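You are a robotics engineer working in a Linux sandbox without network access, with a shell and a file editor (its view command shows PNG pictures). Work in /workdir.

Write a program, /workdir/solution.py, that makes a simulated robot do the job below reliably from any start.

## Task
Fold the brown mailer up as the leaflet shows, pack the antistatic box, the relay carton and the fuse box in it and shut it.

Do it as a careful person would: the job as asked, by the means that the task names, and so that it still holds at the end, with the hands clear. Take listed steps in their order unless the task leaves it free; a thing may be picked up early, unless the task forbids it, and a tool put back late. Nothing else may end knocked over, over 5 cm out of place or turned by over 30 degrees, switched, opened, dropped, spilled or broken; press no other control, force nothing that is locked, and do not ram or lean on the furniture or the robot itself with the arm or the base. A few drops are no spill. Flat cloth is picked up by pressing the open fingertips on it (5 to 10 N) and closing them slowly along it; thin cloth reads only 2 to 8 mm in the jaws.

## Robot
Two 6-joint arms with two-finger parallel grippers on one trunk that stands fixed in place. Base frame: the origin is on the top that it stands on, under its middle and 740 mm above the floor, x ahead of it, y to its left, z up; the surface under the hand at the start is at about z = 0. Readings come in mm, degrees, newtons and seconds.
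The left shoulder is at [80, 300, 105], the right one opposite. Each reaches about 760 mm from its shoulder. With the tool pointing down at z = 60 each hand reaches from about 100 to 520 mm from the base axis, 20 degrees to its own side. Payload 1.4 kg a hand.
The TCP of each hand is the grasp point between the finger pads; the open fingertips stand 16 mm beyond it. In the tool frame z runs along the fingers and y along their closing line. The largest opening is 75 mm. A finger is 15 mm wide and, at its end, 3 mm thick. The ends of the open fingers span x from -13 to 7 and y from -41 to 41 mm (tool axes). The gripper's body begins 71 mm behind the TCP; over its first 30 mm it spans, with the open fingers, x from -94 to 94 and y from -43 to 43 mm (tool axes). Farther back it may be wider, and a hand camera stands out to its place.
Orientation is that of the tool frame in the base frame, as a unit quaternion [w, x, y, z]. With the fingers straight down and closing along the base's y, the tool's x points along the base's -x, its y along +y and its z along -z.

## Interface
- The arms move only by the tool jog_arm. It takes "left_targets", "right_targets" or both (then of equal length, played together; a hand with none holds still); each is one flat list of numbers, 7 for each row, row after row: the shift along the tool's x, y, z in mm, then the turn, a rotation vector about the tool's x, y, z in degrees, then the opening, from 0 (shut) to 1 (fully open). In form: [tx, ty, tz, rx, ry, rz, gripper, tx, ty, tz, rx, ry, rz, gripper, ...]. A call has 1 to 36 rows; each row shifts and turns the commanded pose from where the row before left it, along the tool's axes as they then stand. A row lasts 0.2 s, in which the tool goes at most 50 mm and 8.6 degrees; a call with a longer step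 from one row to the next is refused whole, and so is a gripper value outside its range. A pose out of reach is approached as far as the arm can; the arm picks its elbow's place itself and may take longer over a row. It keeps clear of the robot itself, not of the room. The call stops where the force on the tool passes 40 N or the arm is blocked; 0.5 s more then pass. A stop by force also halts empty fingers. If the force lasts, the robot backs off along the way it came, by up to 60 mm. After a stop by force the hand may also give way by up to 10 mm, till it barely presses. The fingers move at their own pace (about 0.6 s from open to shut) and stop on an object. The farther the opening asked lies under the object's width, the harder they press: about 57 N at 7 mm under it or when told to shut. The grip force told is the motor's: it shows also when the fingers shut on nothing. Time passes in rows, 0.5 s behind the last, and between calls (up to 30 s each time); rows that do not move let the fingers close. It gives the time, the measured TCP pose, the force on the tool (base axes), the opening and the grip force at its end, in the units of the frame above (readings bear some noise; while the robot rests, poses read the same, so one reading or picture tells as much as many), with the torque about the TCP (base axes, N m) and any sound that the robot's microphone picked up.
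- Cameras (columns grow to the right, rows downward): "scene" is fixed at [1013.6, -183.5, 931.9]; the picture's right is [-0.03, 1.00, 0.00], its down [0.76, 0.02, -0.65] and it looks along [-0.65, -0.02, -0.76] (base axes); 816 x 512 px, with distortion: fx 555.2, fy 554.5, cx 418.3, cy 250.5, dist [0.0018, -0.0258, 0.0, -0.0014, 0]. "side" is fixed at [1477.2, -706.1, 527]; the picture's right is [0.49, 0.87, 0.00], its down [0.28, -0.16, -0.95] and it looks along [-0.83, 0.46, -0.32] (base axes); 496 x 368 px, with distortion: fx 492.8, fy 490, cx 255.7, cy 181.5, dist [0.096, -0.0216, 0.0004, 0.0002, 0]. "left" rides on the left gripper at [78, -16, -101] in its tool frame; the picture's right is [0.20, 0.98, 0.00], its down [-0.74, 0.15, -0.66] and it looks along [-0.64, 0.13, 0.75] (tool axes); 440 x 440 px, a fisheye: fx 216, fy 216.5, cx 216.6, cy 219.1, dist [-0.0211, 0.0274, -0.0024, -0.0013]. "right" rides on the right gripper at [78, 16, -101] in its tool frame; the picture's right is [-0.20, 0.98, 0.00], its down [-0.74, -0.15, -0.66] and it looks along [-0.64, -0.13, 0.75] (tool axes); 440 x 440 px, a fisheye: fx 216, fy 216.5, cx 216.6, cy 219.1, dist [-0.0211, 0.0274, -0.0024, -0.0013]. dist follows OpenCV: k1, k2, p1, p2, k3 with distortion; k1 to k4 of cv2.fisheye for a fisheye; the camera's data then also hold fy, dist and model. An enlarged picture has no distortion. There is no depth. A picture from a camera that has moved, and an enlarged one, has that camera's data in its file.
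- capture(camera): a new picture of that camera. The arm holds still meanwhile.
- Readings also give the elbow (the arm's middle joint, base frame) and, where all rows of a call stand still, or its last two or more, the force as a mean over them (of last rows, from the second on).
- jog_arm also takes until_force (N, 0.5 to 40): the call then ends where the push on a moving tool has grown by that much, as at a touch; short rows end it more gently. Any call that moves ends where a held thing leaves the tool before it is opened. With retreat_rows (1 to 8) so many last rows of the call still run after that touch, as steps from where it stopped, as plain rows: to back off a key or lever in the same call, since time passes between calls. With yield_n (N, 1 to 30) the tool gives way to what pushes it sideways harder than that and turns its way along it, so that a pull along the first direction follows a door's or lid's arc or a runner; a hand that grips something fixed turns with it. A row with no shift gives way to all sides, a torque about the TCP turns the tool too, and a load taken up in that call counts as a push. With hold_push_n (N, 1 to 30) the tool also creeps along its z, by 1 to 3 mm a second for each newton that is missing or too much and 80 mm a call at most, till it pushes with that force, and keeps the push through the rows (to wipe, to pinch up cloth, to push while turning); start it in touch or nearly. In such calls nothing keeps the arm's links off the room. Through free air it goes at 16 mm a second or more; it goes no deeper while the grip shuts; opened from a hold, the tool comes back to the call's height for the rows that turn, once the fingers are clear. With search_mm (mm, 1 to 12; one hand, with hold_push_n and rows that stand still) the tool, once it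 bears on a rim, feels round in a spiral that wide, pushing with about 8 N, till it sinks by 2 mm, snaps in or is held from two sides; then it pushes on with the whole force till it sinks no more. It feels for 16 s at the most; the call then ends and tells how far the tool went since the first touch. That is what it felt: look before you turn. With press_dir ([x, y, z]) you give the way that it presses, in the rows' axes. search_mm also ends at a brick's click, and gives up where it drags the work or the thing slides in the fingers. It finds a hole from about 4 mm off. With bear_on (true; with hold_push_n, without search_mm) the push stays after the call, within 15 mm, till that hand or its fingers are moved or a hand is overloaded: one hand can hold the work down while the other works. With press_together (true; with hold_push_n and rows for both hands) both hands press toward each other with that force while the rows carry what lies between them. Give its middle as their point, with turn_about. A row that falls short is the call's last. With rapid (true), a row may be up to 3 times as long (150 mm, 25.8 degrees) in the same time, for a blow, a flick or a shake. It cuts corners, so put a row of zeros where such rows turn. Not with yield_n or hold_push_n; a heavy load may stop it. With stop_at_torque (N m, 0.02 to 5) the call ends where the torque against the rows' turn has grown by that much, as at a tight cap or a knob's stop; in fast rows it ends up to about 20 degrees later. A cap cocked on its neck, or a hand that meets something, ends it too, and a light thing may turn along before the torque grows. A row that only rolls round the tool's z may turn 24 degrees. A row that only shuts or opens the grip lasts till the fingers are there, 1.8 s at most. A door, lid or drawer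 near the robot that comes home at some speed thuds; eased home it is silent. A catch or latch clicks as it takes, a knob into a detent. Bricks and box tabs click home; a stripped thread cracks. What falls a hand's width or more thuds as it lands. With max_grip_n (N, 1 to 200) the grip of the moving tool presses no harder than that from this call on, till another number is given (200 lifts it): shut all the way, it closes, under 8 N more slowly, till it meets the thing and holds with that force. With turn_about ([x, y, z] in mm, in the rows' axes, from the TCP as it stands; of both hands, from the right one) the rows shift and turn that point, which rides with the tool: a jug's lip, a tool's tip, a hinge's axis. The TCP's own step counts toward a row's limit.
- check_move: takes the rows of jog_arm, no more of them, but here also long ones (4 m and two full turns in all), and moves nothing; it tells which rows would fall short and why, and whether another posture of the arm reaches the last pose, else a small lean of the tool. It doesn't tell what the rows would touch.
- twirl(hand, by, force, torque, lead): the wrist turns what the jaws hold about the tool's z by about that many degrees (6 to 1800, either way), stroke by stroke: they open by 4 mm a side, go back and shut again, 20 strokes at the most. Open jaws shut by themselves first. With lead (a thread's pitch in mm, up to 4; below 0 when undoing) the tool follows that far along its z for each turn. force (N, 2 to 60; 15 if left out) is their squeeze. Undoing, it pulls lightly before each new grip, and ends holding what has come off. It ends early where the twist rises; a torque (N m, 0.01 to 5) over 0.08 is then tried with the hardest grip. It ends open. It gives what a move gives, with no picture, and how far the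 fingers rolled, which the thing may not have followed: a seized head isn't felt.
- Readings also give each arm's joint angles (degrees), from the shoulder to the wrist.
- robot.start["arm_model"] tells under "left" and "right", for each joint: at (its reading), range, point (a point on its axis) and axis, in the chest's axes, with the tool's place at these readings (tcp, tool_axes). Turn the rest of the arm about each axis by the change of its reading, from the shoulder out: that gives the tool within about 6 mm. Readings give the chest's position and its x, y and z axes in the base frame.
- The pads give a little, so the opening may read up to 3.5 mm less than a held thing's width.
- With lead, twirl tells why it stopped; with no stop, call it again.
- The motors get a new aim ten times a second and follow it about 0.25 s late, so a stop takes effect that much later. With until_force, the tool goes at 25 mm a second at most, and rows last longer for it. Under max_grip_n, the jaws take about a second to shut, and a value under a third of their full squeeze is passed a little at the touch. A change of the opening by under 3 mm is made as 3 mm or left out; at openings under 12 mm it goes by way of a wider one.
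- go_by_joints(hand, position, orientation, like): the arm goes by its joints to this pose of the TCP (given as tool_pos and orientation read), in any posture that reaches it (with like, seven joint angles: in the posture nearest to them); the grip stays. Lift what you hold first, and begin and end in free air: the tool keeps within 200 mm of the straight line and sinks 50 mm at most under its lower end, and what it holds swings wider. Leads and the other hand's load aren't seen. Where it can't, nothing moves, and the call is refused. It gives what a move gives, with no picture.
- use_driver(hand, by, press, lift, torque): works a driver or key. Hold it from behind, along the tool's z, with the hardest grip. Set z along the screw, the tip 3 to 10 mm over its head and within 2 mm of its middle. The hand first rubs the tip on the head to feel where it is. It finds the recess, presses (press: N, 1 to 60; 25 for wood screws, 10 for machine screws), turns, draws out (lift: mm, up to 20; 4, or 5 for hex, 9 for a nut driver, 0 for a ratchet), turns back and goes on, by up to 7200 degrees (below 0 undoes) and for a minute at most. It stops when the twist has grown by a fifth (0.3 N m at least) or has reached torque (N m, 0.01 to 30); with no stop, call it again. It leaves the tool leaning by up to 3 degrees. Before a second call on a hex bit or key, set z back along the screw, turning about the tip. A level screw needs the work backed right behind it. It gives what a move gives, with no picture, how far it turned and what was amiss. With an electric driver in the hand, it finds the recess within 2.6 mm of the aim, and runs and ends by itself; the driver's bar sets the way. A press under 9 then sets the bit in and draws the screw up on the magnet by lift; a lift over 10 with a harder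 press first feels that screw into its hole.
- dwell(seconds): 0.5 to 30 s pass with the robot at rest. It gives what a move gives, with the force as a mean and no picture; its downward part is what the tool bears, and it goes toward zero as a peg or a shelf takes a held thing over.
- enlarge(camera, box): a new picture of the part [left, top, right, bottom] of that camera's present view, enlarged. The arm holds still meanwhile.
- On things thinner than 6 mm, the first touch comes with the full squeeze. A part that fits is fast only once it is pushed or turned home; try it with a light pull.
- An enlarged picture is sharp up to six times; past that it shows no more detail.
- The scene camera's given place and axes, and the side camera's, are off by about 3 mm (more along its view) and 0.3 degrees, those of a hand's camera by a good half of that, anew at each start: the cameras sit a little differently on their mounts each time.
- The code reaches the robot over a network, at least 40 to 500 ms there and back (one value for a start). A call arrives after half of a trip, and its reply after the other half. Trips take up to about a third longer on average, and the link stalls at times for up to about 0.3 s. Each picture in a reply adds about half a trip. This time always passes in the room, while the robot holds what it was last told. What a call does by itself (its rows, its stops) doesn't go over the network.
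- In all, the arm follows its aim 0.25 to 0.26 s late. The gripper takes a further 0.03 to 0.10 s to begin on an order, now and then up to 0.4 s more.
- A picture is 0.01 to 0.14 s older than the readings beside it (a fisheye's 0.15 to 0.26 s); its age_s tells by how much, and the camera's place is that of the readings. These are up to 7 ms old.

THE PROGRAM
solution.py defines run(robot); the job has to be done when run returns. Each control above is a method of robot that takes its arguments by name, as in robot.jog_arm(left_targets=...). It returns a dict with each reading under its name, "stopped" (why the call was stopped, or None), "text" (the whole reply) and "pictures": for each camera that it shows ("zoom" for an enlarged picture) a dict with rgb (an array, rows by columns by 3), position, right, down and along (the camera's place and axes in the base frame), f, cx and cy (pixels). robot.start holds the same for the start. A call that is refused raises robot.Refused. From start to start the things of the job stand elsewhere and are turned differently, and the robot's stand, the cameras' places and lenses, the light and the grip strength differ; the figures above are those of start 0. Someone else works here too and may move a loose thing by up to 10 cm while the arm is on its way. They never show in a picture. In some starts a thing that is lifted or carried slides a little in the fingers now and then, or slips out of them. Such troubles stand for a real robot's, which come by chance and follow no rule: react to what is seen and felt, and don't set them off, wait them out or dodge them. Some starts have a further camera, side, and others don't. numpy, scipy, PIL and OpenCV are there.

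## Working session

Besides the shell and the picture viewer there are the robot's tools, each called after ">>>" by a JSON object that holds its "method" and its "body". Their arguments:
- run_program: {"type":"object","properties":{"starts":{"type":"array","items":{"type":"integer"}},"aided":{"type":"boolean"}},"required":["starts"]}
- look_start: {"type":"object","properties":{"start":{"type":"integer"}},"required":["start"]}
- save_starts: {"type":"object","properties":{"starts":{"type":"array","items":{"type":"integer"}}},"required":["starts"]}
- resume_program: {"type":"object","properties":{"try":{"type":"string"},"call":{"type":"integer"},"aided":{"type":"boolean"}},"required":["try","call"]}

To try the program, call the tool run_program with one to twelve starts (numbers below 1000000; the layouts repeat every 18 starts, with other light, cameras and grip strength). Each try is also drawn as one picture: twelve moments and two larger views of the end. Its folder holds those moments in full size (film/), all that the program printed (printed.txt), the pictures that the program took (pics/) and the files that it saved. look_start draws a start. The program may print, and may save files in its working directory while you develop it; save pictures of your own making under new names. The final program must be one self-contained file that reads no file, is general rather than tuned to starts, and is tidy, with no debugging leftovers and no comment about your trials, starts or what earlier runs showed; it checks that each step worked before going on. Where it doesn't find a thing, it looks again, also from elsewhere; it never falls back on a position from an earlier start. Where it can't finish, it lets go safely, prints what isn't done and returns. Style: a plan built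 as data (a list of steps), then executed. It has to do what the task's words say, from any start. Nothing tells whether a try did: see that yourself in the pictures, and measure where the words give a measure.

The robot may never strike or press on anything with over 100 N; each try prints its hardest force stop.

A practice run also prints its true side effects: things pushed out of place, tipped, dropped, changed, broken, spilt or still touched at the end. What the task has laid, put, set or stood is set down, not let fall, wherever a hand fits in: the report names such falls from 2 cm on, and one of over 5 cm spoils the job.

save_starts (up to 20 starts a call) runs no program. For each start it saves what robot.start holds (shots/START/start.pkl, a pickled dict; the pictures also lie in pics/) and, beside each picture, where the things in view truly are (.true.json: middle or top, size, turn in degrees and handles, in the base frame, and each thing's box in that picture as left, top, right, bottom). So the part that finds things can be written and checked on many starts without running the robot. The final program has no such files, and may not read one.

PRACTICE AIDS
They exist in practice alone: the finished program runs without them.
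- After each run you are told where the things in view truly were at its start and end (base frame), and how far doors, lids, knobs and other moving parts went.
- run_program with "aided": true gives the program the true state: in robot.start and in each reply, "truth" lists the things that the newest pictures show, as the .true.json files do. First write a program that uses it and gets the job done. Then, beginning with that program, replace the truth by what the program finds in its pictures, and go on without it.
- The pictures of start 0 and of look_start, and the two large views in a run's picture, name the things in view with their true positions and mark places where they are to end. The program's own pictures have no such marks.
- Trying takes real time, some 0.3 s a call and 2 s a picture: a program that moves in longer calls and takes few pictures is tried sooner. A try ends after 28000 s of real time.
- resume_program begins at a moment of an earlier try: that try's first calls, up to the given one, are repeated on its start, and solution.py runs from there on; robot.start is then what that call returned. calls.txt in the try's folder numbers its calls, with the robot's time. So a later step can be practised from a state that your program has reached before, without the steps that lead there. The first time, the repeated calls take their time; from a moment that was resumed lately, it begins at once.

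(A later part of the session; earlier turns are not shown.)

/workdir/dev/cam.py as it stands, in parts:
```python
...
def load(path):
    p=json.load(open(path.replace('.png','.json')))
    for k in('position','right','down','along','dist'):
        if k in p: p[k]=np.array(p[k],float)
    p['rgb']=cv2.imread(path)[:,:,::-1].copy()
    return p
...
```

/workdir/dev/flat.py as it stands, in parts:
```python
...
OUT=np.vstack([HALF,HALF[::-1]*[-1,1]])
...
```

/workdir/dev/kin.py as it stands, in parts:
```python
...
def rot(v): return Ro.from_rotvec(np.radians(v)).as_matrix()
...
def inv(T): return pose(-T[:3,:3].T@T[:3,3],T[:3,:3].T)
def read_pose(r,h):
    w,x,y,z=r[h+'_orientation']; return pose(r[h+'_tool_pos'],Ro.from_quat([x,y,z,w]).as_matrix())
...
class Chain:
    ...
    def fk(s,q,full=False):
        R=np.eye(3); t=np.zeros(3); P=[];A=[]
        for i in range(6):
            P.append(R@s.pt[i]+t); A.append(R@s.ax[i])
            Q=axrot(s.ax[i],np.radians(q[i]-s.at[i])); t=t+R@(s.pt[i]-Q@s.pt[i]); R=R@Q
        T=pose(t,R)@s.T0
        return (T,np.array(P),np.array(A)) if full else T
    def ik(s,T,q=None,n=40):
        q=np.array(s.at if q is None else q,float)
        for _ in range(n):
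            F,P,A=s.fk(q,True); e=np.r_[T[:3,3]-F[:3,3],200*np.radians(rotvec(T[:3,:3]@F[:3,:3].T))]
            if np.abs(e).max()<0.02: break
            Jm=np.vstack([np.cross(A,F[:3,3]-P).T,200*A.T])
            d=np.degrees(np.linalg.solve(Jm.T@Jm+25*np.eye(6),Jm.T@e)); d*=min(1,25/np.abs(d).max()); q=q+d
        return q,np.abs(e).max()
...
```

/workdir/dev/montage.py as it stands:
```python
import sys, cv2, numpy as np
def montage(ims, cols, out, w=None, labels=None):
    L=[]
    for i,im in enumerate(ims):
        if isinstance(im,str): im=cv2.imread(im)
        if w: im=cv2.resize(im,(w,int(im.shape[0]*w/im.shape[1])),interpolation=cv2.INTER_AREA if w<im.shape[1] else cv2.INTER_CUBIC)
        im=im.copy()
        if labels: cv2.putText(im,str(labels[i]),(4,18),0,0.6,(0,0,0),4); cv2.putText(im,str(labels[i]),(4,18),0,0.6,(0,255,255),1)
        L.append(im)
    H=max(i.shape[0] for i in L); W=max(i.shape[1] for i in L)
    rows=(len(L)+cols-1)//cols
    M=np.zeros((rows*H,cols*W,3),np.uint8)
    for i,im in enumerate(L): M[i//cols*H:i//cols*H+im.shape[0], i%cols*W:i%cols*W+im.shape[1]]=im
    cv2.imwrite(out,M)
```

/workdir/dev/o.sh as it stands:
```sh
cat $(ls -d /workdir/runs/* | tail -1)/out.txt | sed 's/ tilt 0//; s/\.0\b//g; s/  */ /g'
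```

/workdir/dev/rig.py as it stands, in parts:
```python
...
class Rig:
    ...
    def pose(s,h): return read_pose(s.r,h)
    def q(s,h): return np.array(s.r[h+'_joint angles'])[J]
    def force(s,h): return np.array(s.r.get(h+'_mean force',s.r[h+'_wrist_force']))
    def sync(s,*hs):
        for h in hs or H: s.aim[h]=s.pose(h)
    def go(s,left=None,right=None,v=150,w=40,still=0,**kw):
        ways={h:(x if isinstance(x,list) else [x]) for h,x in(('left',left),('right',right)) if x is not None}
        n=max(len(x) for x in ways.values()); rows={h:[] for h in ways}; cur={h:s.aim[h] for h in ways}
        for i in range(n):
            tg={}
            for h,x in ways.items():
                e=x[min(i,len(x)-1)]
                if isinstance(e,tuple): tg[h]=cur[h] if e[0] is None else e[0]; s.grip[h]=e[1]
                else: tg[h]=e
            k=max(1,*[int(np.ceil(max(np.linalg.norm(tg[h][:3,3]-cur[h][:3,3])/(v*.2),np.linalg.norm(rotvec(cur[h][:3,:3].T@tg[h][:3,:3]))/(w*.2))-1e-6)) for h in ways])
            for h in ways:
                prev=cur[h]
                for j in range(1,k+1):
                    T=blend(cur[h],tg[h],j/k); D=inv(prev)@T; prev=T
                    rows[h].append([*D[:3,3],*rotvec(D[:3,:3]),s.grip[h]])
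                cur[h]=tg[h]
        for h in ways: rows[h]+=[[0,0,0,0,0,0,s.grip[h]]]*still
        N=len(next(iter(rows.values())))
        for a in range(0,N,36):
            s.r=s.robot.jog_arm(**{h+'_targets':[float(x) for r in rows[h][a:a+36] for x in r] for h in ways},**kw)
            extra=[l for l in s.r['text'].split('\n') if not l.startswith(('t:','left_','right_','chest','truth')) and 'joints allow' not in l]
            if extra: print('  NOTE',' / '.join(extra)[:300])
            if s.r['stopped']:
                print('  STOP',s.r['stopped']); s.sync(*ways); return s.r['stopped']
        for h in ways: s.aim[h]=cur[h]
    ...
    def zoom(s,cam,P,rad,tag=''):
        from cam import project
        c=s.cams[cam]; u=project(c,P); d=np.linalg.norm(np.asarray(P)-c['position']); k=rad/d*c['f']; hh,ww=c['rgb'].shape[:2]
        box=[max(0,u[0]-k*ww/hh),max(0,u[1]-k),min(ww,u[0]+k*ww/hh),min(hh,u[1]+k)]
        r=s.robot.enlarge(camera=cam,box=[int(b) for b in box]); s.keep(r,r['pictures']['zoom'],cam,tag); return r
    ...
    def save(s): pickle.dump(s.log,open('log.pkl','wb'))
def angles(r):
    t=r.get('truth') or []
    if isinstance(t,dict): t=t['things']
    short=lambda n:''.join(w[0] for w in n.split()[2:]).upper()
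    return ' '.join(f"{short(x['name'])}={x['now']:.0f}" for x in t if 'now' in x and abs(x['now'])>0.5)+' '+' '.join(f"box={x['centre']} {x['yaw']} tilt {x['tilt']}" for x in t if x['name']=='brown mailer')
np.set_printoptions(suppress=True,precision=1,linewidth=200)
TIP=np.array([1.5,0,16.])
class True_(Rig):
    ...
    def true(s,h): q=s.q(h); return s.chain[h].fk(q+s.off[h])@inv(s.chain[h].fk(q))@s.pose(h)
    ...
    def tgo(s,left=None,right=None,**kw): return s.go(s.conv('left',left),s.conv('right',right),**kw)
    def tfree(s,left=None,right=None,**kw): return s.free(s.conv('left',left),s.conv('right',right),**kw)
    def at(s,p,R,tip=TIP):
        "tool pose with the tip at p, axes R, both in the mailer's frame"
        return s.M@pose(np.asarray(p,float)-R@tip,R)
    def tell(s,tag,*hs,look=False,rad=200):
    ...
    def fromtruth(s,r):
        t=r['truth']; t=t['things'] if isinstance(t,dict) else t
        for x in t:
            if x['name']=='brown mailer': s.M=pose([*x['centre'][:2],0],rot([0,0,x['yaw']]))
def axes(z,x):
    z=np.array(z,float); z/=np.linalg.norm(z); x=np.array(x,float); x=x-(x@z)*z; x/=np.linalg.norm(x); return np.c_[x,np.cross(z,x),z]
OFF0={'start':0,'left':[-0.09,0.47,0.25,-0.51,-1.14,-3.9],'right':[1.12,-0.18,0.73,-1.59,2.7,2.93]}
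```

```bash
cd /workdir; dev/o.sh; R=$(ls -d runs/* | tail -1); tail -2 $R/calls.txt; cp $(ls $R/pics/*zoom.png | tail -1) out/m1.png; python3 - <<'E'
import sys,pickle,glob; sys.path.insert(0,'dev')
from rig import *
rec=pickle.load(open(sorted(glob.glob('runs/*/stiff.pkl'))[-1],'rb')); c=Chain(pickle.load(open('shots/0/start.pkl','rb'))['arm_model']['right'])
np.set_printoptions(precision=2)
A=[];B=[]
for x in rec:
    r=x['r']; q=np.array(r['right_joint angles'])[J]; T=read_pose(r,'right'); q,_=c.ik(T,q); qc,e=c.ik(x['aim'],q)
    F,P,Ax=c.fk(q,True); f=np.array(r['right_mean force']); m=np.array(r['right_torque'])
    tau=np.cross(Ax,F[:3,3]-P)@f/1000+Ax@m
    A.append(qc-q); B.append(tau); print(np.round(T[:3,3],1),'dq',qc-q,'tau',tau,'F',f)
A=np.radians(A);B=np.array(B); g=np.array([x['P'][0]==380 for x in rec])
for j in range(6):
    X=np.c_[A[:,j],g,~g]; k=np.linalg.lstsq(X,B[:,j],rcond=None)[0]; print(j,k,np.std(X@k-B[:,j]).round(3))
E
```

```text
 NOTE stops so far: 1, the hardest at 40 N / stopped in row 3 (right hand): the force on the tool passed its limit at 40 N (the readings are from after the stop); the commanded pose is now the measured one
 STOP stopped in row 3 (right hand): the force on the tool passed its limit at 40 N (the readings are from after the stop); the commanded pose is now the measured one
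 NOTE stops so far: 2, the hardest at 40 N / stopped in row 2 (right hand): the force on the tool passed its limit at 40 N (the readings are from after the stop); the commanded pose is now the measured one
 STOP stopped in row 2 (right hand): the force on the tool passed its limit at 40 N (the readings are from after the stop); the commanded pose is now the measured one
 NOTE stops so far: 2, the hardest at 40 N
 NOTE stops so far: 2, the hardest at 40 N
 NOTE stops so far: 2, the hardest at 40 N
 NOTE stops so far: 2, the hardest at 40 N
 NOTE stops so far: 2, the hardest at 40 N
 NOTE stops so far: 2, the hardest at 40 N
 NOTE stops so far: 2, the hardest at 40 N
 NOTE stops so far: 2, the hardest at 40 N
 NOTE stops so far: 2, the hardest at 40 N
 NOTE stops so far: 2, the hardest at 40 N
 NOTE stops so far: 2, the hardest at 40 N
 NOTE stops so far: 2, the hardest at 40 N
 NOTE stops so far: 2, the hardest at 40 N
 NOTE stops so far: 2, the hardest at 40 N
pressed t=66.3 | r tip=[-20.5 0.4 0.7] lag=[ 0.6 -0.5 -14.7] F=[ 1.7 -2.6 11.8] o=74.5 | box=[294, -70, 2] 100
 NOTE stops so far: 2, the hardest at 40 N
dragged t=69.5 | r tip=[-46.2 17.7 2.3] lag=[ 24.4 -17.3 -16.2] F=[-4.6 3.1 6.5] o=74.5 | box=[299, -37, 2] 101
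 NOTE stops so far: 2, the hardest at 40 N
 NOTE stops so far: 2, the hardest at 40 N
 NOTE stops so far: 2, the hardest at 40 N
 NOTE stops so far: 2, the hardest at 40 N
 NOTE stops so far: 2, the hardest at 40 N
held t=75.5 | r tip=[-71.5 18.5 0. ] lag=[ 1.6 1.2 -22.1] F=[ 1.5 -0.9 15.3] o=0 | box=[301, -41, 2] 100
49 75.5 s jog_arm
50 75.6 s enlarge
[ 381.3 -400.9   16. ] dq [ 0.09  1.2   1.23 -1.62  0.01 -0.03] tau [ 0.04 -2.5  -1.78  0.14 -0.01  0.05] F [ 0.98 -0.07  7.75]
[ 381.3 -400.9   15.7] dq [ 0.09  2.02  2.35 -3.56  0.01 -0.03] tau [ 0.17 -4.38 -3.37  0.07 -0.11  0.03] F [ 2.73 -0.31 13.51]
[ 381.4 -400.5   15. ] dq [-0.01  3.11  3.03 -5.08 -0.07 -0.12] tau [-0.09 -5.8  -4.28  0.24  0.04 -0.01] F [ 2.57 -1.09 18.03]
[ 382.2 -399.8   14.7] dq [ 0.39  3.73  1.52 -5.83  0.02  0.51] tau [-0.33 -4.46 -1.73  1.61  0.14 -0.09] F [-3.62 -0.03 15.18]
[ 379.9 -401.    15.1] dq [-0.39  3.67  2.82 -2.67  0.02 -0.52] tau [ 0.54 -5.55 -4.11  0.14 -0.27  0.06] F [ 2.25  0.96 17.3 ]
[ 381.4 -397.2   14.7] dq [ 1.06  3.83  2.2  -3.22 -3.13  1.35] tau [-1.29 -4.45 -2.18  1.16  0.74 -0.26] F [-3.4  -3.15 15.  ]
[ 380.9 -403.5   15.3] dq [-1.11  3.92  1.65 -4.95  2.92 -1.11] tau [ 1.32 -4.44 -1.98  1.32 -0.7   0.19] F [-1.38  4.53 14.81]
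[ 381.6 -399.2   15. ] dq [ 0.08  3.6   2.38 -4.42  0.35 -0.88] tau [-0.18 -4.61 -3.05  0.53  0.1   0.02] F [ 0.62 -0.63 14.76]
[ 380.9 -401.1   15.2] dq [ 0.02  3.7   2.29 -4.37 -0.1   0.45] tau [-0.13 -4.86 -2.91  0.8  -0.02 -0.12] F [-0.58 -0.49 15.77]
[ 381.7 -401.4   15.5] dq [ 0.21  3.8   2.14 -4.01  0.06 -0.56] tau [-0.15 -4.64 -2.52  0.97 -0.13  0.04] F [-1.08 -0.21 14.96]
[ 382.8 -400.    15.8] dq [ 0.1   4.14  1.67 -3.32  0.4  -0.31] tau [ 0.   -4.3  -1.94  1.25  0.04 -0.04] F [-1.58  0.43 13.77]
[ 381.  -400.4   16. ] dq [-0.14  1.35  1.01 -1.49 -0.45 -0.5 ] tau [ 0.02 -2.23 -2.25 -0.44  0.    0.01] F [ 3.25 -0.91  6.43]
[ 379.4 -400.2   21.7] dq [ 0.05 -0.19 -0.27  0.47 -0.11 -0.31] tau [ 0.    0.21  0.18 -0.03  0.03  0.01] F [-0.26  0.12 -0.8 ]
[ 380.  -400.3   41. ] dq [ 0.03 -0.32 -0.22  0.56 -0.11 -0.32] tau [ 0.06  0.26 -0.1  -0.29 -0.02  0.04] F [ 1.03 -0.05 -1.04]
[ 380.  -400.4   31.9] dq [ 0.03  0.56 -0.03  0.07 -0.14 -0.32] tau [ 0.04 -0.27 -0.27 -0.04  0.01 -0.01] F [ 0.39 -0.02  0.81]
[ 331.  -420.5   14.3] dq [ 0.13  1.18  1.36 -2.2   0.1   0.09] tau [-0.55 -2.61 -1.85  0.05 -0.07 -0.02] F [-4.47 -0.05 10.88]
[ 331.  -420.6   13.8] dq [ 0.34  2.8   2.29 -4.46  0.47  0.14] tau [-1.   -4.87 -3.14  0.4  -0.26 -0.01] F [-9.46  0.59 21.14]
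[ 330.2 -420.2   10.8] dq [ 0.46  4.17  2.99 -6.62  0.65  0.21] tau [-1.21 -6.41 -3.75  0.75 -0.43 -0.05] F [-13.56   1.61  28.32]
[ 330.6 -418.6   17. ] dq [ 1.85  6.64  2.31 -9.23  1.75  1.65] tau [-2.   -6.54 -1.49  2.73 -0.13 -0.43] F [-23.92   3.07  31.47]Traceback (most recent call last):
  File "<stdin>", line 8, in <module>
KeyError: 'right_mean force'
```

View /workdir/out/m1.png

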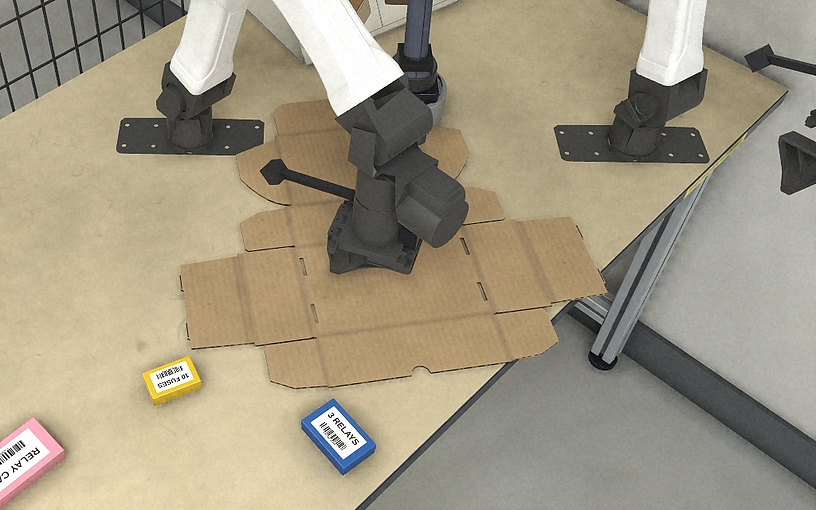

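```bash
cd /workdir; sed -i "s/'chest','truth'))/'chest','truth','stops so far'))/" dev/rig.py; cat > solution.py <<'E'
import sys; sys.path.insert(0,'/workdir/dev')
from rig import *
def run(robot):
    out=open('out.txt','w'); sys.stdout=out
    g=True_(robot,OFF0); g.tell('start',look=True,rad=300) if 0 else None
    g.M=pose([301,-41,0],rot([0,0,100])); g.zoom('scene',[300,0,0],300)
    g.go(right=pose([45,75,0])@g.aim['right'],v=40,still=2); g.tell('dragged','right')
    g.go(right=pose([0,0,50])@g.aim['right']); g.sync(); g.fromtruth(g.r)
    RR=axes([0,0,-1],[-1,0.6,0]); g.tfree(right=(g.at([-85,30,12],RR),0)); g.tgo(right=g.at([-85,30,-25],RR),still=2,v=40); g.tell('held','right',look=True,rad=300); g.fromtruth(g.r)
    # side wall
    s=np.sin; c=np.cos; r=np.radians
    R=axes([-s(r(40)),0,-c(r(40))],[0,1,0])
    def pol(th,rr,off=4): th=r(th); return g.at([108.3+rr*c(th)+off*s(th),-20,1.5+rr*s(th)-off*c(th)],R)
    g.tfree(left=[(g.at([290,-30,100],R),0),g.at([290,-40,-25],R)]); g.tgo(left=[g.at([235,-40,-20],R),g.at([225,-40,10],R),g.at([170,-30,10],R)],v=60); g.tell('under','left',look=True,rad=300)
    lo=5
    for top in(30,60,90,120,150):
        g.tgo(left=[pol(a,52) for a in range(lo,top+1,5)],v=60,still=2); g.tell(f'to {top}','left')
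        if top in(90,150): g.zoom('side',g.M[:3,3]+[0,100,50],170)
        g.tgo(left=[pol(a,52) for a in range(top,lo-1,-5)],v=80,still=2); g.tell('   back','left')
    robot.dwell(seconds=20); g.go(left=g.aim['left']); g.tell('later',look='side')
    g.save(); out.close()
E
```

```text
(no output)
```

>>> {"method": "resume_program", "body": {"try": "010_start0", "call": 49, "aided": true}}

```text
start 0: the program ran to its end; ended at 160 s after 27 calls; force stops 2, the hardest at 40 N; side effects: spares mailer is still touched; picture: runs/011_start0/film.png
truly, at the start (base frame, mm): brown mailer middle [294.0, -70.0, 2.0], turned 100.0 degrees; antistatic box middle [561.0, -452.0, 9.0], turned -44.0 degrees; brown mailer inside top [290.0, -71.0, 3.0], turned 100.0 degrees; relay carton middle [516.0, -112.0, 9.0], turned 39.0 degrees; fuse box middle [452.0, -293.0, 9.0], turned -65.0 degrees; brown mailer left inner wall middle [331.0, -283.0, 2.0], turned to 0.0 degrees (shut 90.0, open 0.0); brown mailer left wall top middle [325.0, -247.0, 2.0], turned to 0.0 degrees (shut 90.0, open 0.0); brown mailer left front ear middle [415.0, -186.0, 2.0], turned to -0.0 degrees (shut 90.0, open 0.0); brown mailer left outer wall middle [318.0, -210.0, 2.0], turned to 0.0 degrees (shut 90.0, open 0.0); brown mailer left back ear middle [219.0, -220.0, 2.0], turned to 0.0 degrees (shut 90.0, open 0.0); brown mailer right inner wall middle [257.0, 144.0, 2.0], turned to 0.0 degrees (shut 90.0, open 0.0); brown mailer right front ear middle [368.0, 80.0, 2.0], turned to -0.0 degrees (shut 90.0, open 0.0); brown mailer right wall top middle [263.0, 107.0, 2.0], turned to 0.0 degrees (shut 90.0, open 0.0); brown mailer front wall middle [393.0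, -53.0, 2.0], turned to 0.0 degrees (shut 90.0, open 0.0); brown mailer right outer wall middle [269.0, 71.0, 2.0], turned to 0.0 degrees (shut 90.0, open 0.0); brown mailer left lid wing middle [117.0, -225.0, 2.0], turned to 0.0 degrees (shut 90.0, open 0.0)
truly, at the end (base frame, mm): brown mailer middle [322.0, -74.0, 2.0], turned 100.0 degrees; antistatic box middle [561.0, -452.0, 9.0], turned -44.0 degrees; brown mailer inside top [318.0, -74.0, 3.0], turned 100.0 degrees; relay carton middle [518.0, -112.0, 9.0], turned 38.0 degrees; fuse box middle [454.0, -297.0, 9.0], turned -60.0 degrees; brown mailer right inner wall middle [289.0, 120.0, 60.0], turned to 4.5 degrees (shut 90.0, open 0.0); brown mailer right wall top middle [293.0, 96.0, 33.0], turned to 19.1 degrees (shut 90.0, open 0.0); brown mailer back wall middle [223.0, -91.0, 2.0], turned to 0.0 degrees (shut 90.0, open 0.0); brown mailer right outer wall middle [299.0, 64.0, 16.0], turned to 25.2 degrees (shut 90.0, open 0.0); brown mailer left outer wall middle [346.0, -214.0, 2.0], turned to 0.1 degrees (shut 90.0, open 0.0); brown mailer left back ear middle [247.0, -223.0, 2.0], turned to 0.1 degrees (shut 90.0, open 0.0); brown mailer right front ear middle [397.0, 76.0, 2.0], turned to 0.2 degrees (shut 90.0, open 0.0); brown mailer front wall middle [421.0, -57.0, 2.0], turned to 0.2 degrees (shut 90.0, open 0.0); brown mailer left wall top middle [352.0, -251.0, 2.0], turned to -0.1 degrees (shut 90.0, open 0.0); brown mailer left front ear middle [443.0, -190.0, 2.0], turned to 0.2 degrees (shut 90.0, open 0.0); brown mailer right back ear middle [202.0, 43.0, 2.0], turned to 0.2 degrees (shut 90.0, open 0.0)
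truly, parts that move: brown mailer left inner wall turns from 90 (shut) to 0 (open) degrees: 0 at the start, 0 to 0 on the way, -0 at the end; brown mailer left wall top turns from 90 (shut) to 0 (open) degrees: 0 at the start, -0.1 to 0 on the way, -0.1 at the end; brown mailer left front ear turns from 90 (shut) to 0 (open) degrees: -0 at the start, -0 to 0.2 on the way, 0.2 at the end; brown mailer left outer wall turns from 90 (shut) to 0 (open) degrees: 0 at the start, 0 to 0.4 on the way, 0.1 at the end; brown mailer left back ear turns from 90 (shut) to 0 (open) degrees: 0 at the start, 0 to 0.1 on the way, 0.1 at the end; brown mailer right inner wall turns from 90 (shut) to 0 (open) degrees: 0 at the start, 0 to 16.2 on the way, 4.5 at the end; brown mailer right front ear turns from 90 (shut) to 0 (open) degrees: -0 at the start, -0 to 0.2 on the way, 0.2 at the end; brown mailer right wall top turns from 90 (shut) to 0 (open) degrees: 0 at the start, 0 to 41.4 on the way, 19.1 at the end
```

```bash
cd /workdir; dev/o.sh; cat > dev/z.sh <<'E'
cd /workdir; python3 -c "
import sys,glob; sys.path.insert(0,'dev')
from montage import *
R=sorted(glob.glob('runs/*'))[-1]
f=sorted(glob.glob(R+'/pics/*zoom*.png')); idx=eval('$1'); f=[f[i] for i in idx] if idx else f
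montage(f,${2:-3},'out/m1.png',w=${3:-560},labels=[x.split('/')[-1][:3] for x in f])
"
E
chmod +x dev/z.sh; dev/z.sh "[-4,-3,-2,-1]" 4 480
```

```text
dragged t=78.9 | r tip=[-29.9 -11.7 1.9] lag=[ 27.8 -25.4 -1.7] F=[-4.9 5.5 9.2] o=0 | box=[320, -8, 2] 102
held t=84.7 | r tip=[-83.8 28.8 0.1] lag=[ -0.9 0.9 -25.1] F=[ 2.2 -1.6 15.8] o=0 | box=[320, -8, 2] 102
under t=92 | l tip=[188.3 -47. -1.6] lag=[-17.3 16.1 10.6] F=[ 8.2 -3.6 1.2] o=0 | RIW=9 RWT=9 box=[323, -56, 2] 99
to 30 t=94.5 | l tip=[171.2 -38.7 12.5] lag=[-14.9 17.6 10.5] F=[ 7.4 -3. 0.2] o=0 | RIW=15 RWT=16 ROW=1 box=[321, -68, 2] 100
 back t=96.7 | l tip=[171.2 -29.3 -2.7] lag=[-10.2 8.8 4.2] F=[ 7. -1.3 3. ] o=0 | RIW=10 RWT=11 box=[321, -72, 2] 100
to 60 t=100.1 | l tip=[143.7 -24.1 38.6] lag=[-5.6 3.9 5.7] F=[ 2.8 -0.8 -0.5] o=0 | RIW=16 RWT=37 ROW=3 box=[321, -72, 2] 100
 back t=103.5 | l tip=[163.7 -21.2 0.5] lag=[-3. 1.2 1.4] F=[ 1.7 -0.2 1.9] o=0 | RIW=7 RWT=22 box=[321, -72, 2] 100
to 90 t=108.2 | l tip=[120. -19.2 47.6] lag=[-7.4 -0.7 5.6] F=[ 4.7 0.8 -0.2] o=0 | RIW=14 RWT=41 ROW=18 box=[321, -72, 2] 100
 back t=112.9 | l tip=[159.8 -19.7 1.4] lag=[ 0.6 -0.2 0.7] F=[0.5 0.3 1.1] o=0 | RIW=5 RWT=20 ROW=6 box=[321, -72, 2] 100
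to 120 t=118.8 | l tip=[ 97.6 -17.4 46.6] lag=[-11.5 -2.5 1.7] F=[9.2 1.9 4.2] o=0 | RWT=25 RIW=5 ROW=42 box=[321, -72, 2] 100
 back t=124.6 | l tip=[158.9 -20.5 2.2] lag=[ 1.5 0.5 -0.1] F=[-0.5 0.1 1.4] o=0 | RIW=5 RWT=19 ROW=18 box=[321, -72, 2] 100
to 150 t=131.7 | l tip=[ 77.5 -17. 42.6] lag=[-12.4 -2.9 -11.5] F=[12. 2.1 10.8] o=0 | RWT=13 RIW=2 ROW=54 box=[322, -74, 2] 100
 back t=138.8 | l tip=[158.9 -20.4 2.3] lag=[ 1.6 0.4 -0.2] F=[-0.2 -0. 0.9] o=0 | RIW=5 RWT=19 ROW=25 box=[322, -74, 2] 100
later t=160.2 | RIW=4 RWT=19 ROW=25 box=[322, -74, 2] 100
```

View /workdir/out/m1.png

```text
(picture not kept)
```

```bash
cd /workdir
python3 - <<'E'
s=open('dev/rig.py').read()
s=s.replace("""    def at(s,p,R""","""    def push(s,h,T,F,tip=TIP):
        "true-frame command that makes the tip at T press with force F (world)"
        c=s.chain[h]; q,_=c.ik(T,s.q(h)); W,P,A=c.fk(q,True); x=W[:3,3]+W[:3,:3]@tip
        return c.fk(q+np.degrees(np.cross(A,x-P)@np.array(F,float)/1000/KP))
    def at(s,p,R""")
s=s.replace("TIP=np.array([1.5,0,16.])","TIP=np.array([1.5,0,16.]); KP=np.array([80,80,80,10,10,10.])")
open('dev/rig.py','w').write(s)
E
sed -n 50,58p runs/011_start0/calls.txt
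cat > solution.py <<'E'
import sys; sys.path.insert(0,'/workdir/dev')
from rig import *
def run(robot):
    out=open('out.txt','w'); sys.stdout=out
    g=True_(robot,OFF0); g.M=pose([320,-8,0],rot([0,0,102])); g.zoom('scene',[300,0,0],300)
    g.sync(); g.go(right=pose([0,0,30])@g.aim['right'])
    RR=axes([0.45,0,-1],[-1,0.3,0]); TL=np.array([7,0,16.]); T=g.at([-85,20,3],RR,TL)
    g.tfree(right=(pose([0,0,8])@T,0)); g.tgo(right=[T,g.push('right',T,[0,0,-22],TL)],still=2,v=40); g.tell('held','right',look=True,rad=300); g.fromtruth(g.r)
    s=np.sin; c=np.cos; r=np.radians
    def fold(name,hinge,n,L,R,tip,tops):
        hinge=np.array([*hinge,1.5]); n=np.array([*n,0.]); Z=np.array([0,0,1.])
        def pol(th):
            t=r(th); u=n*c(t)+Z*s(t); o=n*s(t)-Z*c(t)
            return g.at(hinge+(L*u+1.5*o-12*Z if th<=90 else (L-12)*u+1.5*o),R,tip)
        g.tfree(left=[(g.at(hinge+n*(L+25)+Z*45,R,tip),0),g.at(hinge+n*(L+20)-Z*14,R,tip)])
        g.tgo(left=g.at(hinge+n*(L-10)-Z*14,R,tip),v=40,still=1); g.tell(name+' touch','left')
        g.tgo(left=g.at(hinge+n*(L-14)+Z*6,R,tip),v=40,still=1); g.tell(name+' lift','left')
        lo=20
        for top in tops:
            g.tgo(left=[pol(a) for a in range(lo,top+1,10)],v=70,still=2); g.tell(f'to {top}','left')
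            if top==tops[-1]: g.zoom('side',g.M[:3,3]+[50,50,40],150)
            g.tgo(left=[pol(a) for a in range(top,lo-1,-10)],v=90,still=2); g.tell('   back','left')
        g.tgo(left=g.at(hinge+n*(L+25)+Z*45,R,tip)); g.fromtruth(g.r)
    fold('ear',(105,-112),(1,0),61,axes([-0.3,0,-1],[0,1,0]),TIP,(50,90,130,170))
    fold('front',(85,-66.6),(0,-1),67.4,axes([-0.35,0,-1],[0,1,0]),TL,(50,90,120,150,180))
    robot.dwell(seconds=20); g.go(left=g.aim['left']); g.tell('later',look='side')
    g.save(); out.close()
E
```

```text
50 75.6 s enlarge
51 78.9 s jog_arm
52 79.9 s jog_arm
53 81.0 s jog_arm
54 81.8 s jog_arm
55 82.7 s jog_arm
56 84.7 s jog_arm
57 84.8 s enlarge
58 87.9 s jog_arm
```

>>> {"method": "resume_program", "body": {"try": "011_start0", "call": 52, "aided": true}}

```text
start 0: the program ran to its end; ended at 179 s after 40 calls; force stops 0; side effects: spares mailer is still touched; picture: runs/012_start0/film.png
truly, at the start (base frame, mm): brown mailer middle [294.0, -70.0, 2.0], turned 100.0 degrees; antistatic box middle [561.0, -452.0, 9.0], turned -44.0 degrees; brown mailer inside top [290.0, -71.0, 3.0], turned 100.0 degrees; relay carton middle [516.0, -112.0, 9.0], turned 39.0 degrees; fuse box middle [452.0, -293.0, 9.0], turned -65.0 degrees; brown mailer left inner wall middle [331.0, -283.0, 2.0], turned to 0.0 degrees (shut 90.0, open 0.0); brown mailer left wall top middle [325.0, -247.0, 2.0], turned to 0.0 degrees (shut 90.0, open 0.0); brown mailer left front ear middle [415.0, -186.0, 2.0], turned to -0.0 degrees (shut 90.0, open 0.0); brown mailer left outer wall middle [318.0, -210.0, 2.0], turned to 0.0 degrees (shut 90.0, open 0.0); brown mailer left back ear middle [219.0, -220.0, 2.0], turned to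 0.0 degrees (shut 90.0, open 0.0); brown mailer right inner wall middle [257.0, 144.0, 2.0], turned to 0.0 degrees (shut 90.0, open 0.0); brown mailer right front ear middle [368.0, 80.0, 2.0], turned to -0.0 degrees (shut 90.0, open 0.0); brown mailer right wall top middle [263.0, 107.0, 2.0], turned to 0.0 degrees (shut 90.0, open 0.0); brown mailer front wall middle [393.0, -53.0, 2.0], turned to 0.0 degrees (shut 90.0, open 0.0); brown mailer right outer wall middle [269.0, 71.0, 2.0], turned to 0.0 degrees (shut 90.0, open 0.0); brown mailer left lid wing middle [117.0, -225.0, 2.0], turned to 0.0 degrees (shut 90.0, open 0.0)
truly, at the end (base frame, mm): brown mailer middle [319.0, -7.0, 2.0], turned 103.0 degrees; antistatic box middle [561.0, -452.0, 9.0], turned -44.0 degrees; brown mailer inside top [315.0, -8.0, 3.0], turned 103.0 degrees; relay carton middle [518.0, -111.0, 9.0], turned 37.0 degrees; fuse box middle [452.0, -293.0, 9.0], turned -65.0 degrees; brown mailer left outer wall middle [351.0, -146.0, 2.0], turned to 0.2 degrees (shut 90.0, open 0.0); brown mailer right front ear middle [392.0, 119.0, 31.0], turned to 84.7 degrees (shut 90.0, open 0.0); brown mailer left back ear middle [252.0, -161.0, 2.0], turned to 0.3 degrees (shut 90.0, open 0.0); brown mailer left wall top middle [359.0, -183.0, 2.0], turned to -0.0 degrees (shut 90.0, open 0.0); brown mailer back wall middle [221.0, -30.0, 2.0], turned to 0.0 degrees (shut 90.0, open 0.0); brown mailer front wall middle [417.0, 15.0, 2.0], turned to 0.0 degrees (shut 90.0, open 0.0); brown mailer left inner wall middle [367.0, -219.0, 2.0], turned to -0.0 degrees (shut 90.0, open 0.0); brown mailer left front ear middle [446.0, -117.0, 2.0], turned to 0.0 degrees (shut 90.0, open 0.0);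 brown mailer left lid wing middle [151.0, -171.0, 2.0], turned to 0.2 degrees (shut 90.0, open 0.0); brown mailer right outer wall middle [288.0, 132.0, 2.0], turned to 0.0 degrees (shut 90.0, open 0.0); brown mailer lid middle [125.0, -51.0, 2.0], turned to -0.0 degrees (shut 90.0, open 0.0)
truly, parts that move: brown mailer left inner wall turns from 90 (shut) to 0 (open) degrees: 0 at the start, 0 to 0 on the way, -0 at the end; brown mailer left wall top turns from 90 (shut) to 0 (open) degrees: 0 at the start, 0 to 0 on the way, -0 at the end; brown mailer left front ear turns from 90 (shut) to 0 (open) degrees: -0 at the start, -0.3 to 0.3 on the way, 0 at the end; brown mailer left outer wall turns from 90 (shut) to 0 (open) degrees: 0 at the start, 0 to 0.3 on the way, 0.2 at the end; brown mailer left back ear turns from 90 (shut) to 0 (open) degrees: 0 at the start, 0 to 0.3 on the way, 0.3 at the end; brown mailer right inner wall turns from 90 (shut) to 0 (open) degrees: 0 at the start, 0 to 0 on the way, 0 at the end; brown mailer right front ear turns from 90 (shut) to 0 (open) degrees: -0 at the start, -3 to 159.3 on the way, 84.7 at the end; brown mailer right wall top turns from 90 (shut) to 0 (open) degrees: 0 at the start, 0 to 0 on the way, 0 at the end
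```

```bash
cd /workdir; dev/o.sh; dev/z.sh "[-4,-3,-2,-1]" 4 480
```

```text
held t=85.8 | r tip=[-84.6 22.7 -0.1] lag=[-19.7 24.9 -35.8] F=[ 0.7 -0.6 18.9] o=0 | box=[320, -8, 2] 102
ear touch t=92 | l tip=[ 166.6 -111. -13.5] lag=[-10.2 -1. 0.9] F=[4.7 0.2 2.1] o=0 | RFE=-3 box=[320, -8, 2] 102
ear lift t=93.4 | l tip=[ 165.9 -111.7 -1.5] lag=[-13.2 -0.2 8.8] F=[ 2.5 -0. -1.3] o=0 | RFE=9 box=[321, -8, 2] 102
to 50 t=95.2 | l tip=[ 157.6 -111.6 27.3] lag=[-11.6 -0.2 7.8] F=[ 2.9 -0.1 -0.9] o=0 | RFE=33 box=[321, -8, 2] 102
 back t=97 | l tip=[ 166.8 -112.6 8.3] lag=[-3.7 0.5 0.5] F=[-0.1 -1.1 0.9] o=0 | RFE=14 box=[321, -8, 2] 102
to 90 t=99.6 | l tip=[ 111.9 -112.8 50.4] lag=[-5.2 0.7 0. ] F=[1.3 0.2 0.5] o=0 | RFE=84 box=[321, -8, 2] 102
 back t=102.2 | l tip=[ 161.8 -113.1 10.4] lag=[ 1.1 0.9 -1.5] F=[-0.2 0.3 0.9] o=0 | RFE=42 box=[321, -8, 2] 102
to 130 t=105.6 | l tip=[ 78. -111.2 41.4] lag=[-3.3 -0.8 -1.4] F=[ 2.8 2.6 -0.2] o=0 | RFE=122 box=[321, -8, 2] 102
 back t=109.1 | l tip=[ 161.4 -112.8 9.3] lag=[ 1.5 0.8 -0.4] F=[-0.5 -0.6 1.1] o=0 | RFE=63 box=[321, -8, 2] 102
to 170 t=113.3 | l tip=[ 57.1 -111.4 16. ] lag=[-0.2 -0.5 -4.5] F=[0.9 0.8 0.9] o=0 | RFE=159 box=[321, -8, 2] 102
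 back t=117.6 | l tip=[ 161.9 -112.6 8.7] lag=[1. 0.5 0.2] F=[-0.5 -0.2 0.9] o=0 | RFE=85 box=[321, -8, 2] 102
front touch t=122.8 | l tip=[ 85.4 -137.7 -18. ] lag=[-0.4 8. 5.5] F=[-0.5 -2.7 -0.3] o=0 | RFE=85 box=[321, -8, 2] 102
front lift t=124.2 | l tip=[ 87.5 -135.2 -5.5] lag=[-2.2 9.5 12.8] F=[ 0.3 -2.1 -1.9] o=0 | RFE=85 FW=5 box=[319, -7, 2] 103
to 50 t=126 | l tip=[ 84.9 -118.6 34.2] lag=[0.1 2.1 6. ] F=[-1.1 -3.3 -0.1] o=0 | RFE=85 FW=1 box=[319, -7, 2] 103
 back t=127.8 | l tip=[ 85.6 -132.6 8.9] lag=[-0.4 -3.1 2.3] F=[ 1.2 2.6 -0.2] o=0 | RFE=85 FW=1 box=[319, -7, 2] 103
to 90 t=130.4 | l tip=[ 85.1 -72.5 52.7] lag=[-0. -0.7 4.2] F=[-1.8 -3.2 0.9] o=0 | RFE=85 FW=1 box=[319, -7, 2] 103
 back t=133.1 | l tip=[ 85.5 -133.2 8.8] lag=[-0.4 -2.5 2.4] F=[0.8 1.9 0.2] o=0 | RFE=85 FW=1 box=[319, -7, 2] 103
to 120 t=136.3 | l tip=[ 84.7 -43.9 46.1] lag=[ 0.4 -1.4 4.2] F=[-0.5 -1.9 0. ] o=0 | RFE=84 FW=1 box=[319, -7, 2] 103
 back t=139.5 | l tip=[ 85.6 -133.9 8.6] lag=[-0.5 -1.9 2.6] F=[0.8 2. 0.1] o=0 | RFE=84 FW=1 box=[319, -7, 2] 103
to 150 t=143.3 | l tip=[ 84.8 -23.6 27.2] lag=[ 0.2 -0.8 3.4] F=[-1.3 -2.4 -0.1] o=0 | RFE=84 FW=1 box=[319, -7, 2] 103
 back t=147.1 | l tip=[ 85.3 -133.1 8.7] lag=[-0.1 -2.7 2.5] F=[1.1 2.9 0. ] o=0 | RFE=84 FW=1 box=[319, -7, 2] 103
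to 180 t=151.5 | l tip=[ 71.2 -20.1 16.9] lag=[ 12.8 3.3 -13.6] F=[-1.5 0.1 6.3] o=0 | RFE=100 box=[319, -7, 2] 103
 back t=156.1 | l tip=[ 84.4 -132.7 8.5] lag=[ 0.7 -3. 2.7] F=[ 1.5 3.1 -0.1] o=0 | RFE=85 box=[319, -7, 2] 103
later t=178.7 | RFE=85 box=[319, -7, 2] 103
```

View /workdir/out/m1.png

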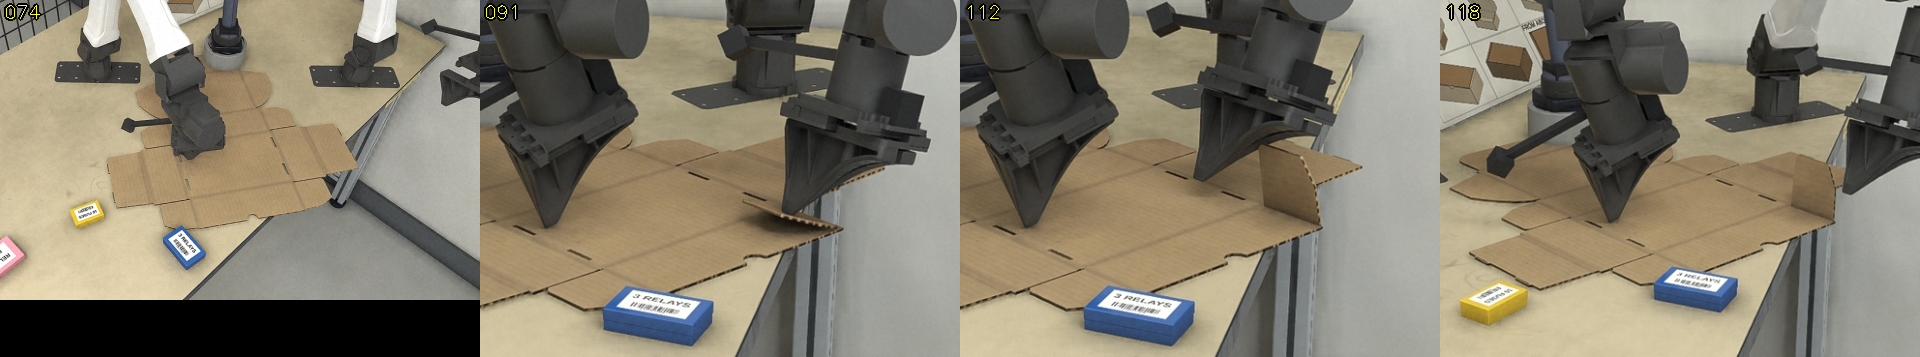

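```bash
cd /workdir
cat > solution.py <<'E'
import sys; sys.path.insert(0,'/workdir/dev')
from rig import *
def run(robot):
    out=open('out.txt','w'); sys.stdout=out
    g=True_(robot,OFF0); g.M=pose([293.7,-70.2,0],rot([0,0,99.9])); g.zoom('scene',[250,-70,0],300)
    Z=np.array([0,0,1.])
    def pry(name,h,e,n,xdir,lean,G,N=14,top=40):
        print('==',name); e=np.array([*e,0.]); n=np.array([*n,0.]); t=np.cross(Z,n); t*=np.sign(t@np.array([*xdir,0]))
        R=axes(-Z*np.cos(np.radians(lean))-t*np.sin(np.radians(lean)),t); sg=np.sign(R[:,1]@n); ax=np.cross(n,Z); x=7 if lean>0 else 1.5
        def P(th,dB,zB,op): return g.at(e+n*dB+Z*zB,rot(ax*th)@R,np.array([x,-sg*(op/2+1.5),16])),np.array([x,-sg*(op/2+1.5),16])
        def tell(tag):
            T=inv(g.M)@g.true(h); op=g.r[h+'_opening']; a=T[:3,3]+T[:3,:3]@[x,sg*op/2,16]-e; b=T[:3,3]+T[:3,:3]@[x,-sg*(op/2+1.5),16]-e; F=g.M[:3,:3].T@g.force(h)
            print(f"  {tag}: A d={a@n:.1f} z={a[2]:.1f} B d={b@n:.1f} z={b[2]:.1f} op={op} grip={g.r[h+'_finger_force']} Fn={F@n:.1f} Fz={F[2]:.1f} {angles(g.r)}")
        g.sync(h); g.tfree(**{h:[(P(-2,-68,45,75)[0],1),P(-2,-68,12,75)[0]]})
        T,tb=P(-3,-68,3,75); g.tgo(**{h:[T,g.push(h,T,[0,0,-N],np.array([x,0,16]))]},v=40,still=2); tell('down')
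        T,tb=P(-3,-68,3,66); g.tgo(**{h:[(g.push(h,T,[0,0,-N],np.array([x,0,16])),0)]},v=40,still=8,max_grip_n=G); tell('shut')
        for th in range(10,top+1,10):
            T,tb=P(th,-68,3,66); g.tgo(**{h:g.push(h,T,[0,0,-N],tb)},v=60,w=30); tell(f'tilt {th}')
        g.go(**{h:(None,1)},still=3); tell('open'); g.tgo(**{h:[P(top,-68,10,66)[0],P(top,-75,50,66)[0],P(0,-75,60,66)[0]]}); tell('off'); g.fromtruth(g.r)
    pry('left inner','right',(-248,0),(-1,0),(0,1),0,6)
    pry('front','right',(-70,-134),(0,-1),(-1,0),0,8)
    g.zoom('side',g.M[:3,3],200)
    pry('back ear','right',(-166,98),(-1,0),(0,1),0,5)
    g.zoom('side',g.M[:3,3],200)
    g.save(); out.close()
E
```

```text
(no output)
```

>>> {"method": "run_program", "body": {"starts": [0], "aided": true}}

```text
start 0: the program ran to its end; ended at 53 s after 34 calls; force stops 0; side effects: none; picture: runs/013_start0/film.png
truly, at the start (base frame, mm): brown mailer middle [294.0, -70.0, 2.0], turned 100.0 degrees; antistatic box middle [561.0, -452.0, 9.0], turned -44.0 degrees; brown mailer inside top [290.0, -71.0, 3.0], turned 100.0 degrees; relay carton middle [516.0, -112.0, 9.0], turned 39.0 degrees; fuse box middle [452.0, -293.0, 9.0], turned -65.0 degrees; brown mailer left inner wall middle [331.0, -283.0, 2.0], turned to 0.0 degrees (shut 90.0, open 0.0); brown mailer left wall top middle [325.0, -247.0, 2.0], turned to 0.0 degrees (shut 90.0, open 0.0); brown mailer left front ear middle [415.0, -186.0, 2.0], turned to -0.0 degrees (shut 90.0, open 0.0); brown mailer left outer wall middle [318.0, -210.0, 2.0], turned to 0.0 degrees (shut 90.0, open 0.0); brown mailer left back ear middle [219.0, -220.0, 2.0], turned to 0.0 degrees (shut 90.0, open 0.0); brown mailer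 right inner wall middle [257.0, 144.0, 2.0], turned to 0.0 degrees (shut 90.0, open 0.0); brown mailer right front ear middle [368.0, 80.0, 2.0], turned to -0.0 degrees (shut 90.0, open 0.0); brown mailer right wall top middle [263.0, 107.0, 2.0], turned to 0.0 degrees (shut 90.0, open 0.0); brown mailer front wall middle [393.0, -53.0, 2.0], turned to 0.0 degrees (shut 90.0, open 0.0); brown mailer right outer wall middle [269.0, 71.0, 2.0], turned to 0.0 degrees (shut 90.0, open 0.0); brown mailer left lid wing middle [117.0, -225.0, 2.0], turned to 0.0 degrees (shut 90.0, open 0.0)
truly, at the end (base frame, mm): brown mailer middle [293.0, -76.0, 2.0], turned 100.0 degrees; antistatic box middle [561.0, -452.0, 9.0], turned -44.0 degrees; brown mailer inside top [289.0, -77.0, 3.0], turned 100.0 degrees; relay carton middle [516.0, -112.0, 9.0], turned 39.0 degrees; fuse box middle [452.0, -293.0, 9.0], turned -65.0 degrees; brown mailer left back ear middle [220.0, -227.0, 2.0], turned to 0.1 degrees (shut 90.0, open 0.0); brown mailer left lid wing middle [118.0, -233.0, 2.0], turned to 0.1 degrees (shut 90.0, open 0.0); brown mailer left outer wall middle [319.0, -217.0, 2.0], turned to 0.1 degrees (shut 90.0, open 0.0); brown mailer left wall top middle [326.0, -253.0, 2.0], turned to -0.5 degrees (shut 90.0, open 0.0); brown mailer back wall middle [194.0, -95.0, 2.0], turned to -0.0 degrees (shut 90.0, open 0.0); brown mailer left inner wall middle [332.0, -290.0, 2.0], turned to 0.5 degrees (shut 90.0, open 0.0); brown mailer lid middle [97.0, -113.0, 2.0], turned to 0.0 degrees (shut 90.0, open 0.0); brown mailer left front ear middle [414.0, -191.0, 10.0], turned to 0.2 degrees (shut 90.0, open 0.0); brown mailer right inner wall middle [254.0, 137.0, 2.0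], turned to -0.0 degrees (shut 90.0, open 0.0); brown mailer tuck flap middle [3.0, -130.0, 2.0], turned to -0.0 degrees (shut 90.0, open 0.0); brown mailer front wall middle [390.0, -58.0, 10.0], turned to 15.2 degrees (shut 90.0, open 0.0)
truly, parts that move: brown mailer left inner wall turns from 90 (shut) to 0 (open) degrees: 0 at the start, 0 to 0.6 on the way, 0.5 at the end; brown mailer left wall top turns from 90 (shut) to 0 (open) degrees: 0 at the start, -0.5 to 0 on the way, -0.5 at the end; brown mailer left front ear turns from 90 (shut) to 0 (open) degrees: -0 at the start, -0 to 0.2 on the way, 0.2 at the end; brown mailer left outer wall turns from 90 (shut) to 0 (open) degrees: 0 at the start, 0 to 0.3 on the way, 0.1 at the end; brown mailer left back ear turns from 90 (shut) to 0 (open) degrees: 0 at the start, 0 to 0.1 on the way, 0.1 at the end; brown mailer right inner wall turns from 90 (shut) to 0 (open) degrees: 0 at the start, 0 to 0 on the way, -0 at the end; brown mailer right front ear turns from 90 (shut) to 0 (open) degrees: -0 at the start, -0 to 0.1 on the way, 0.1 at the end; brown mailer right wall top turns from 90 (shut) to 0 (open) degrees: 0 at the start, 0 to 0 on the way, -0 at the end
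```

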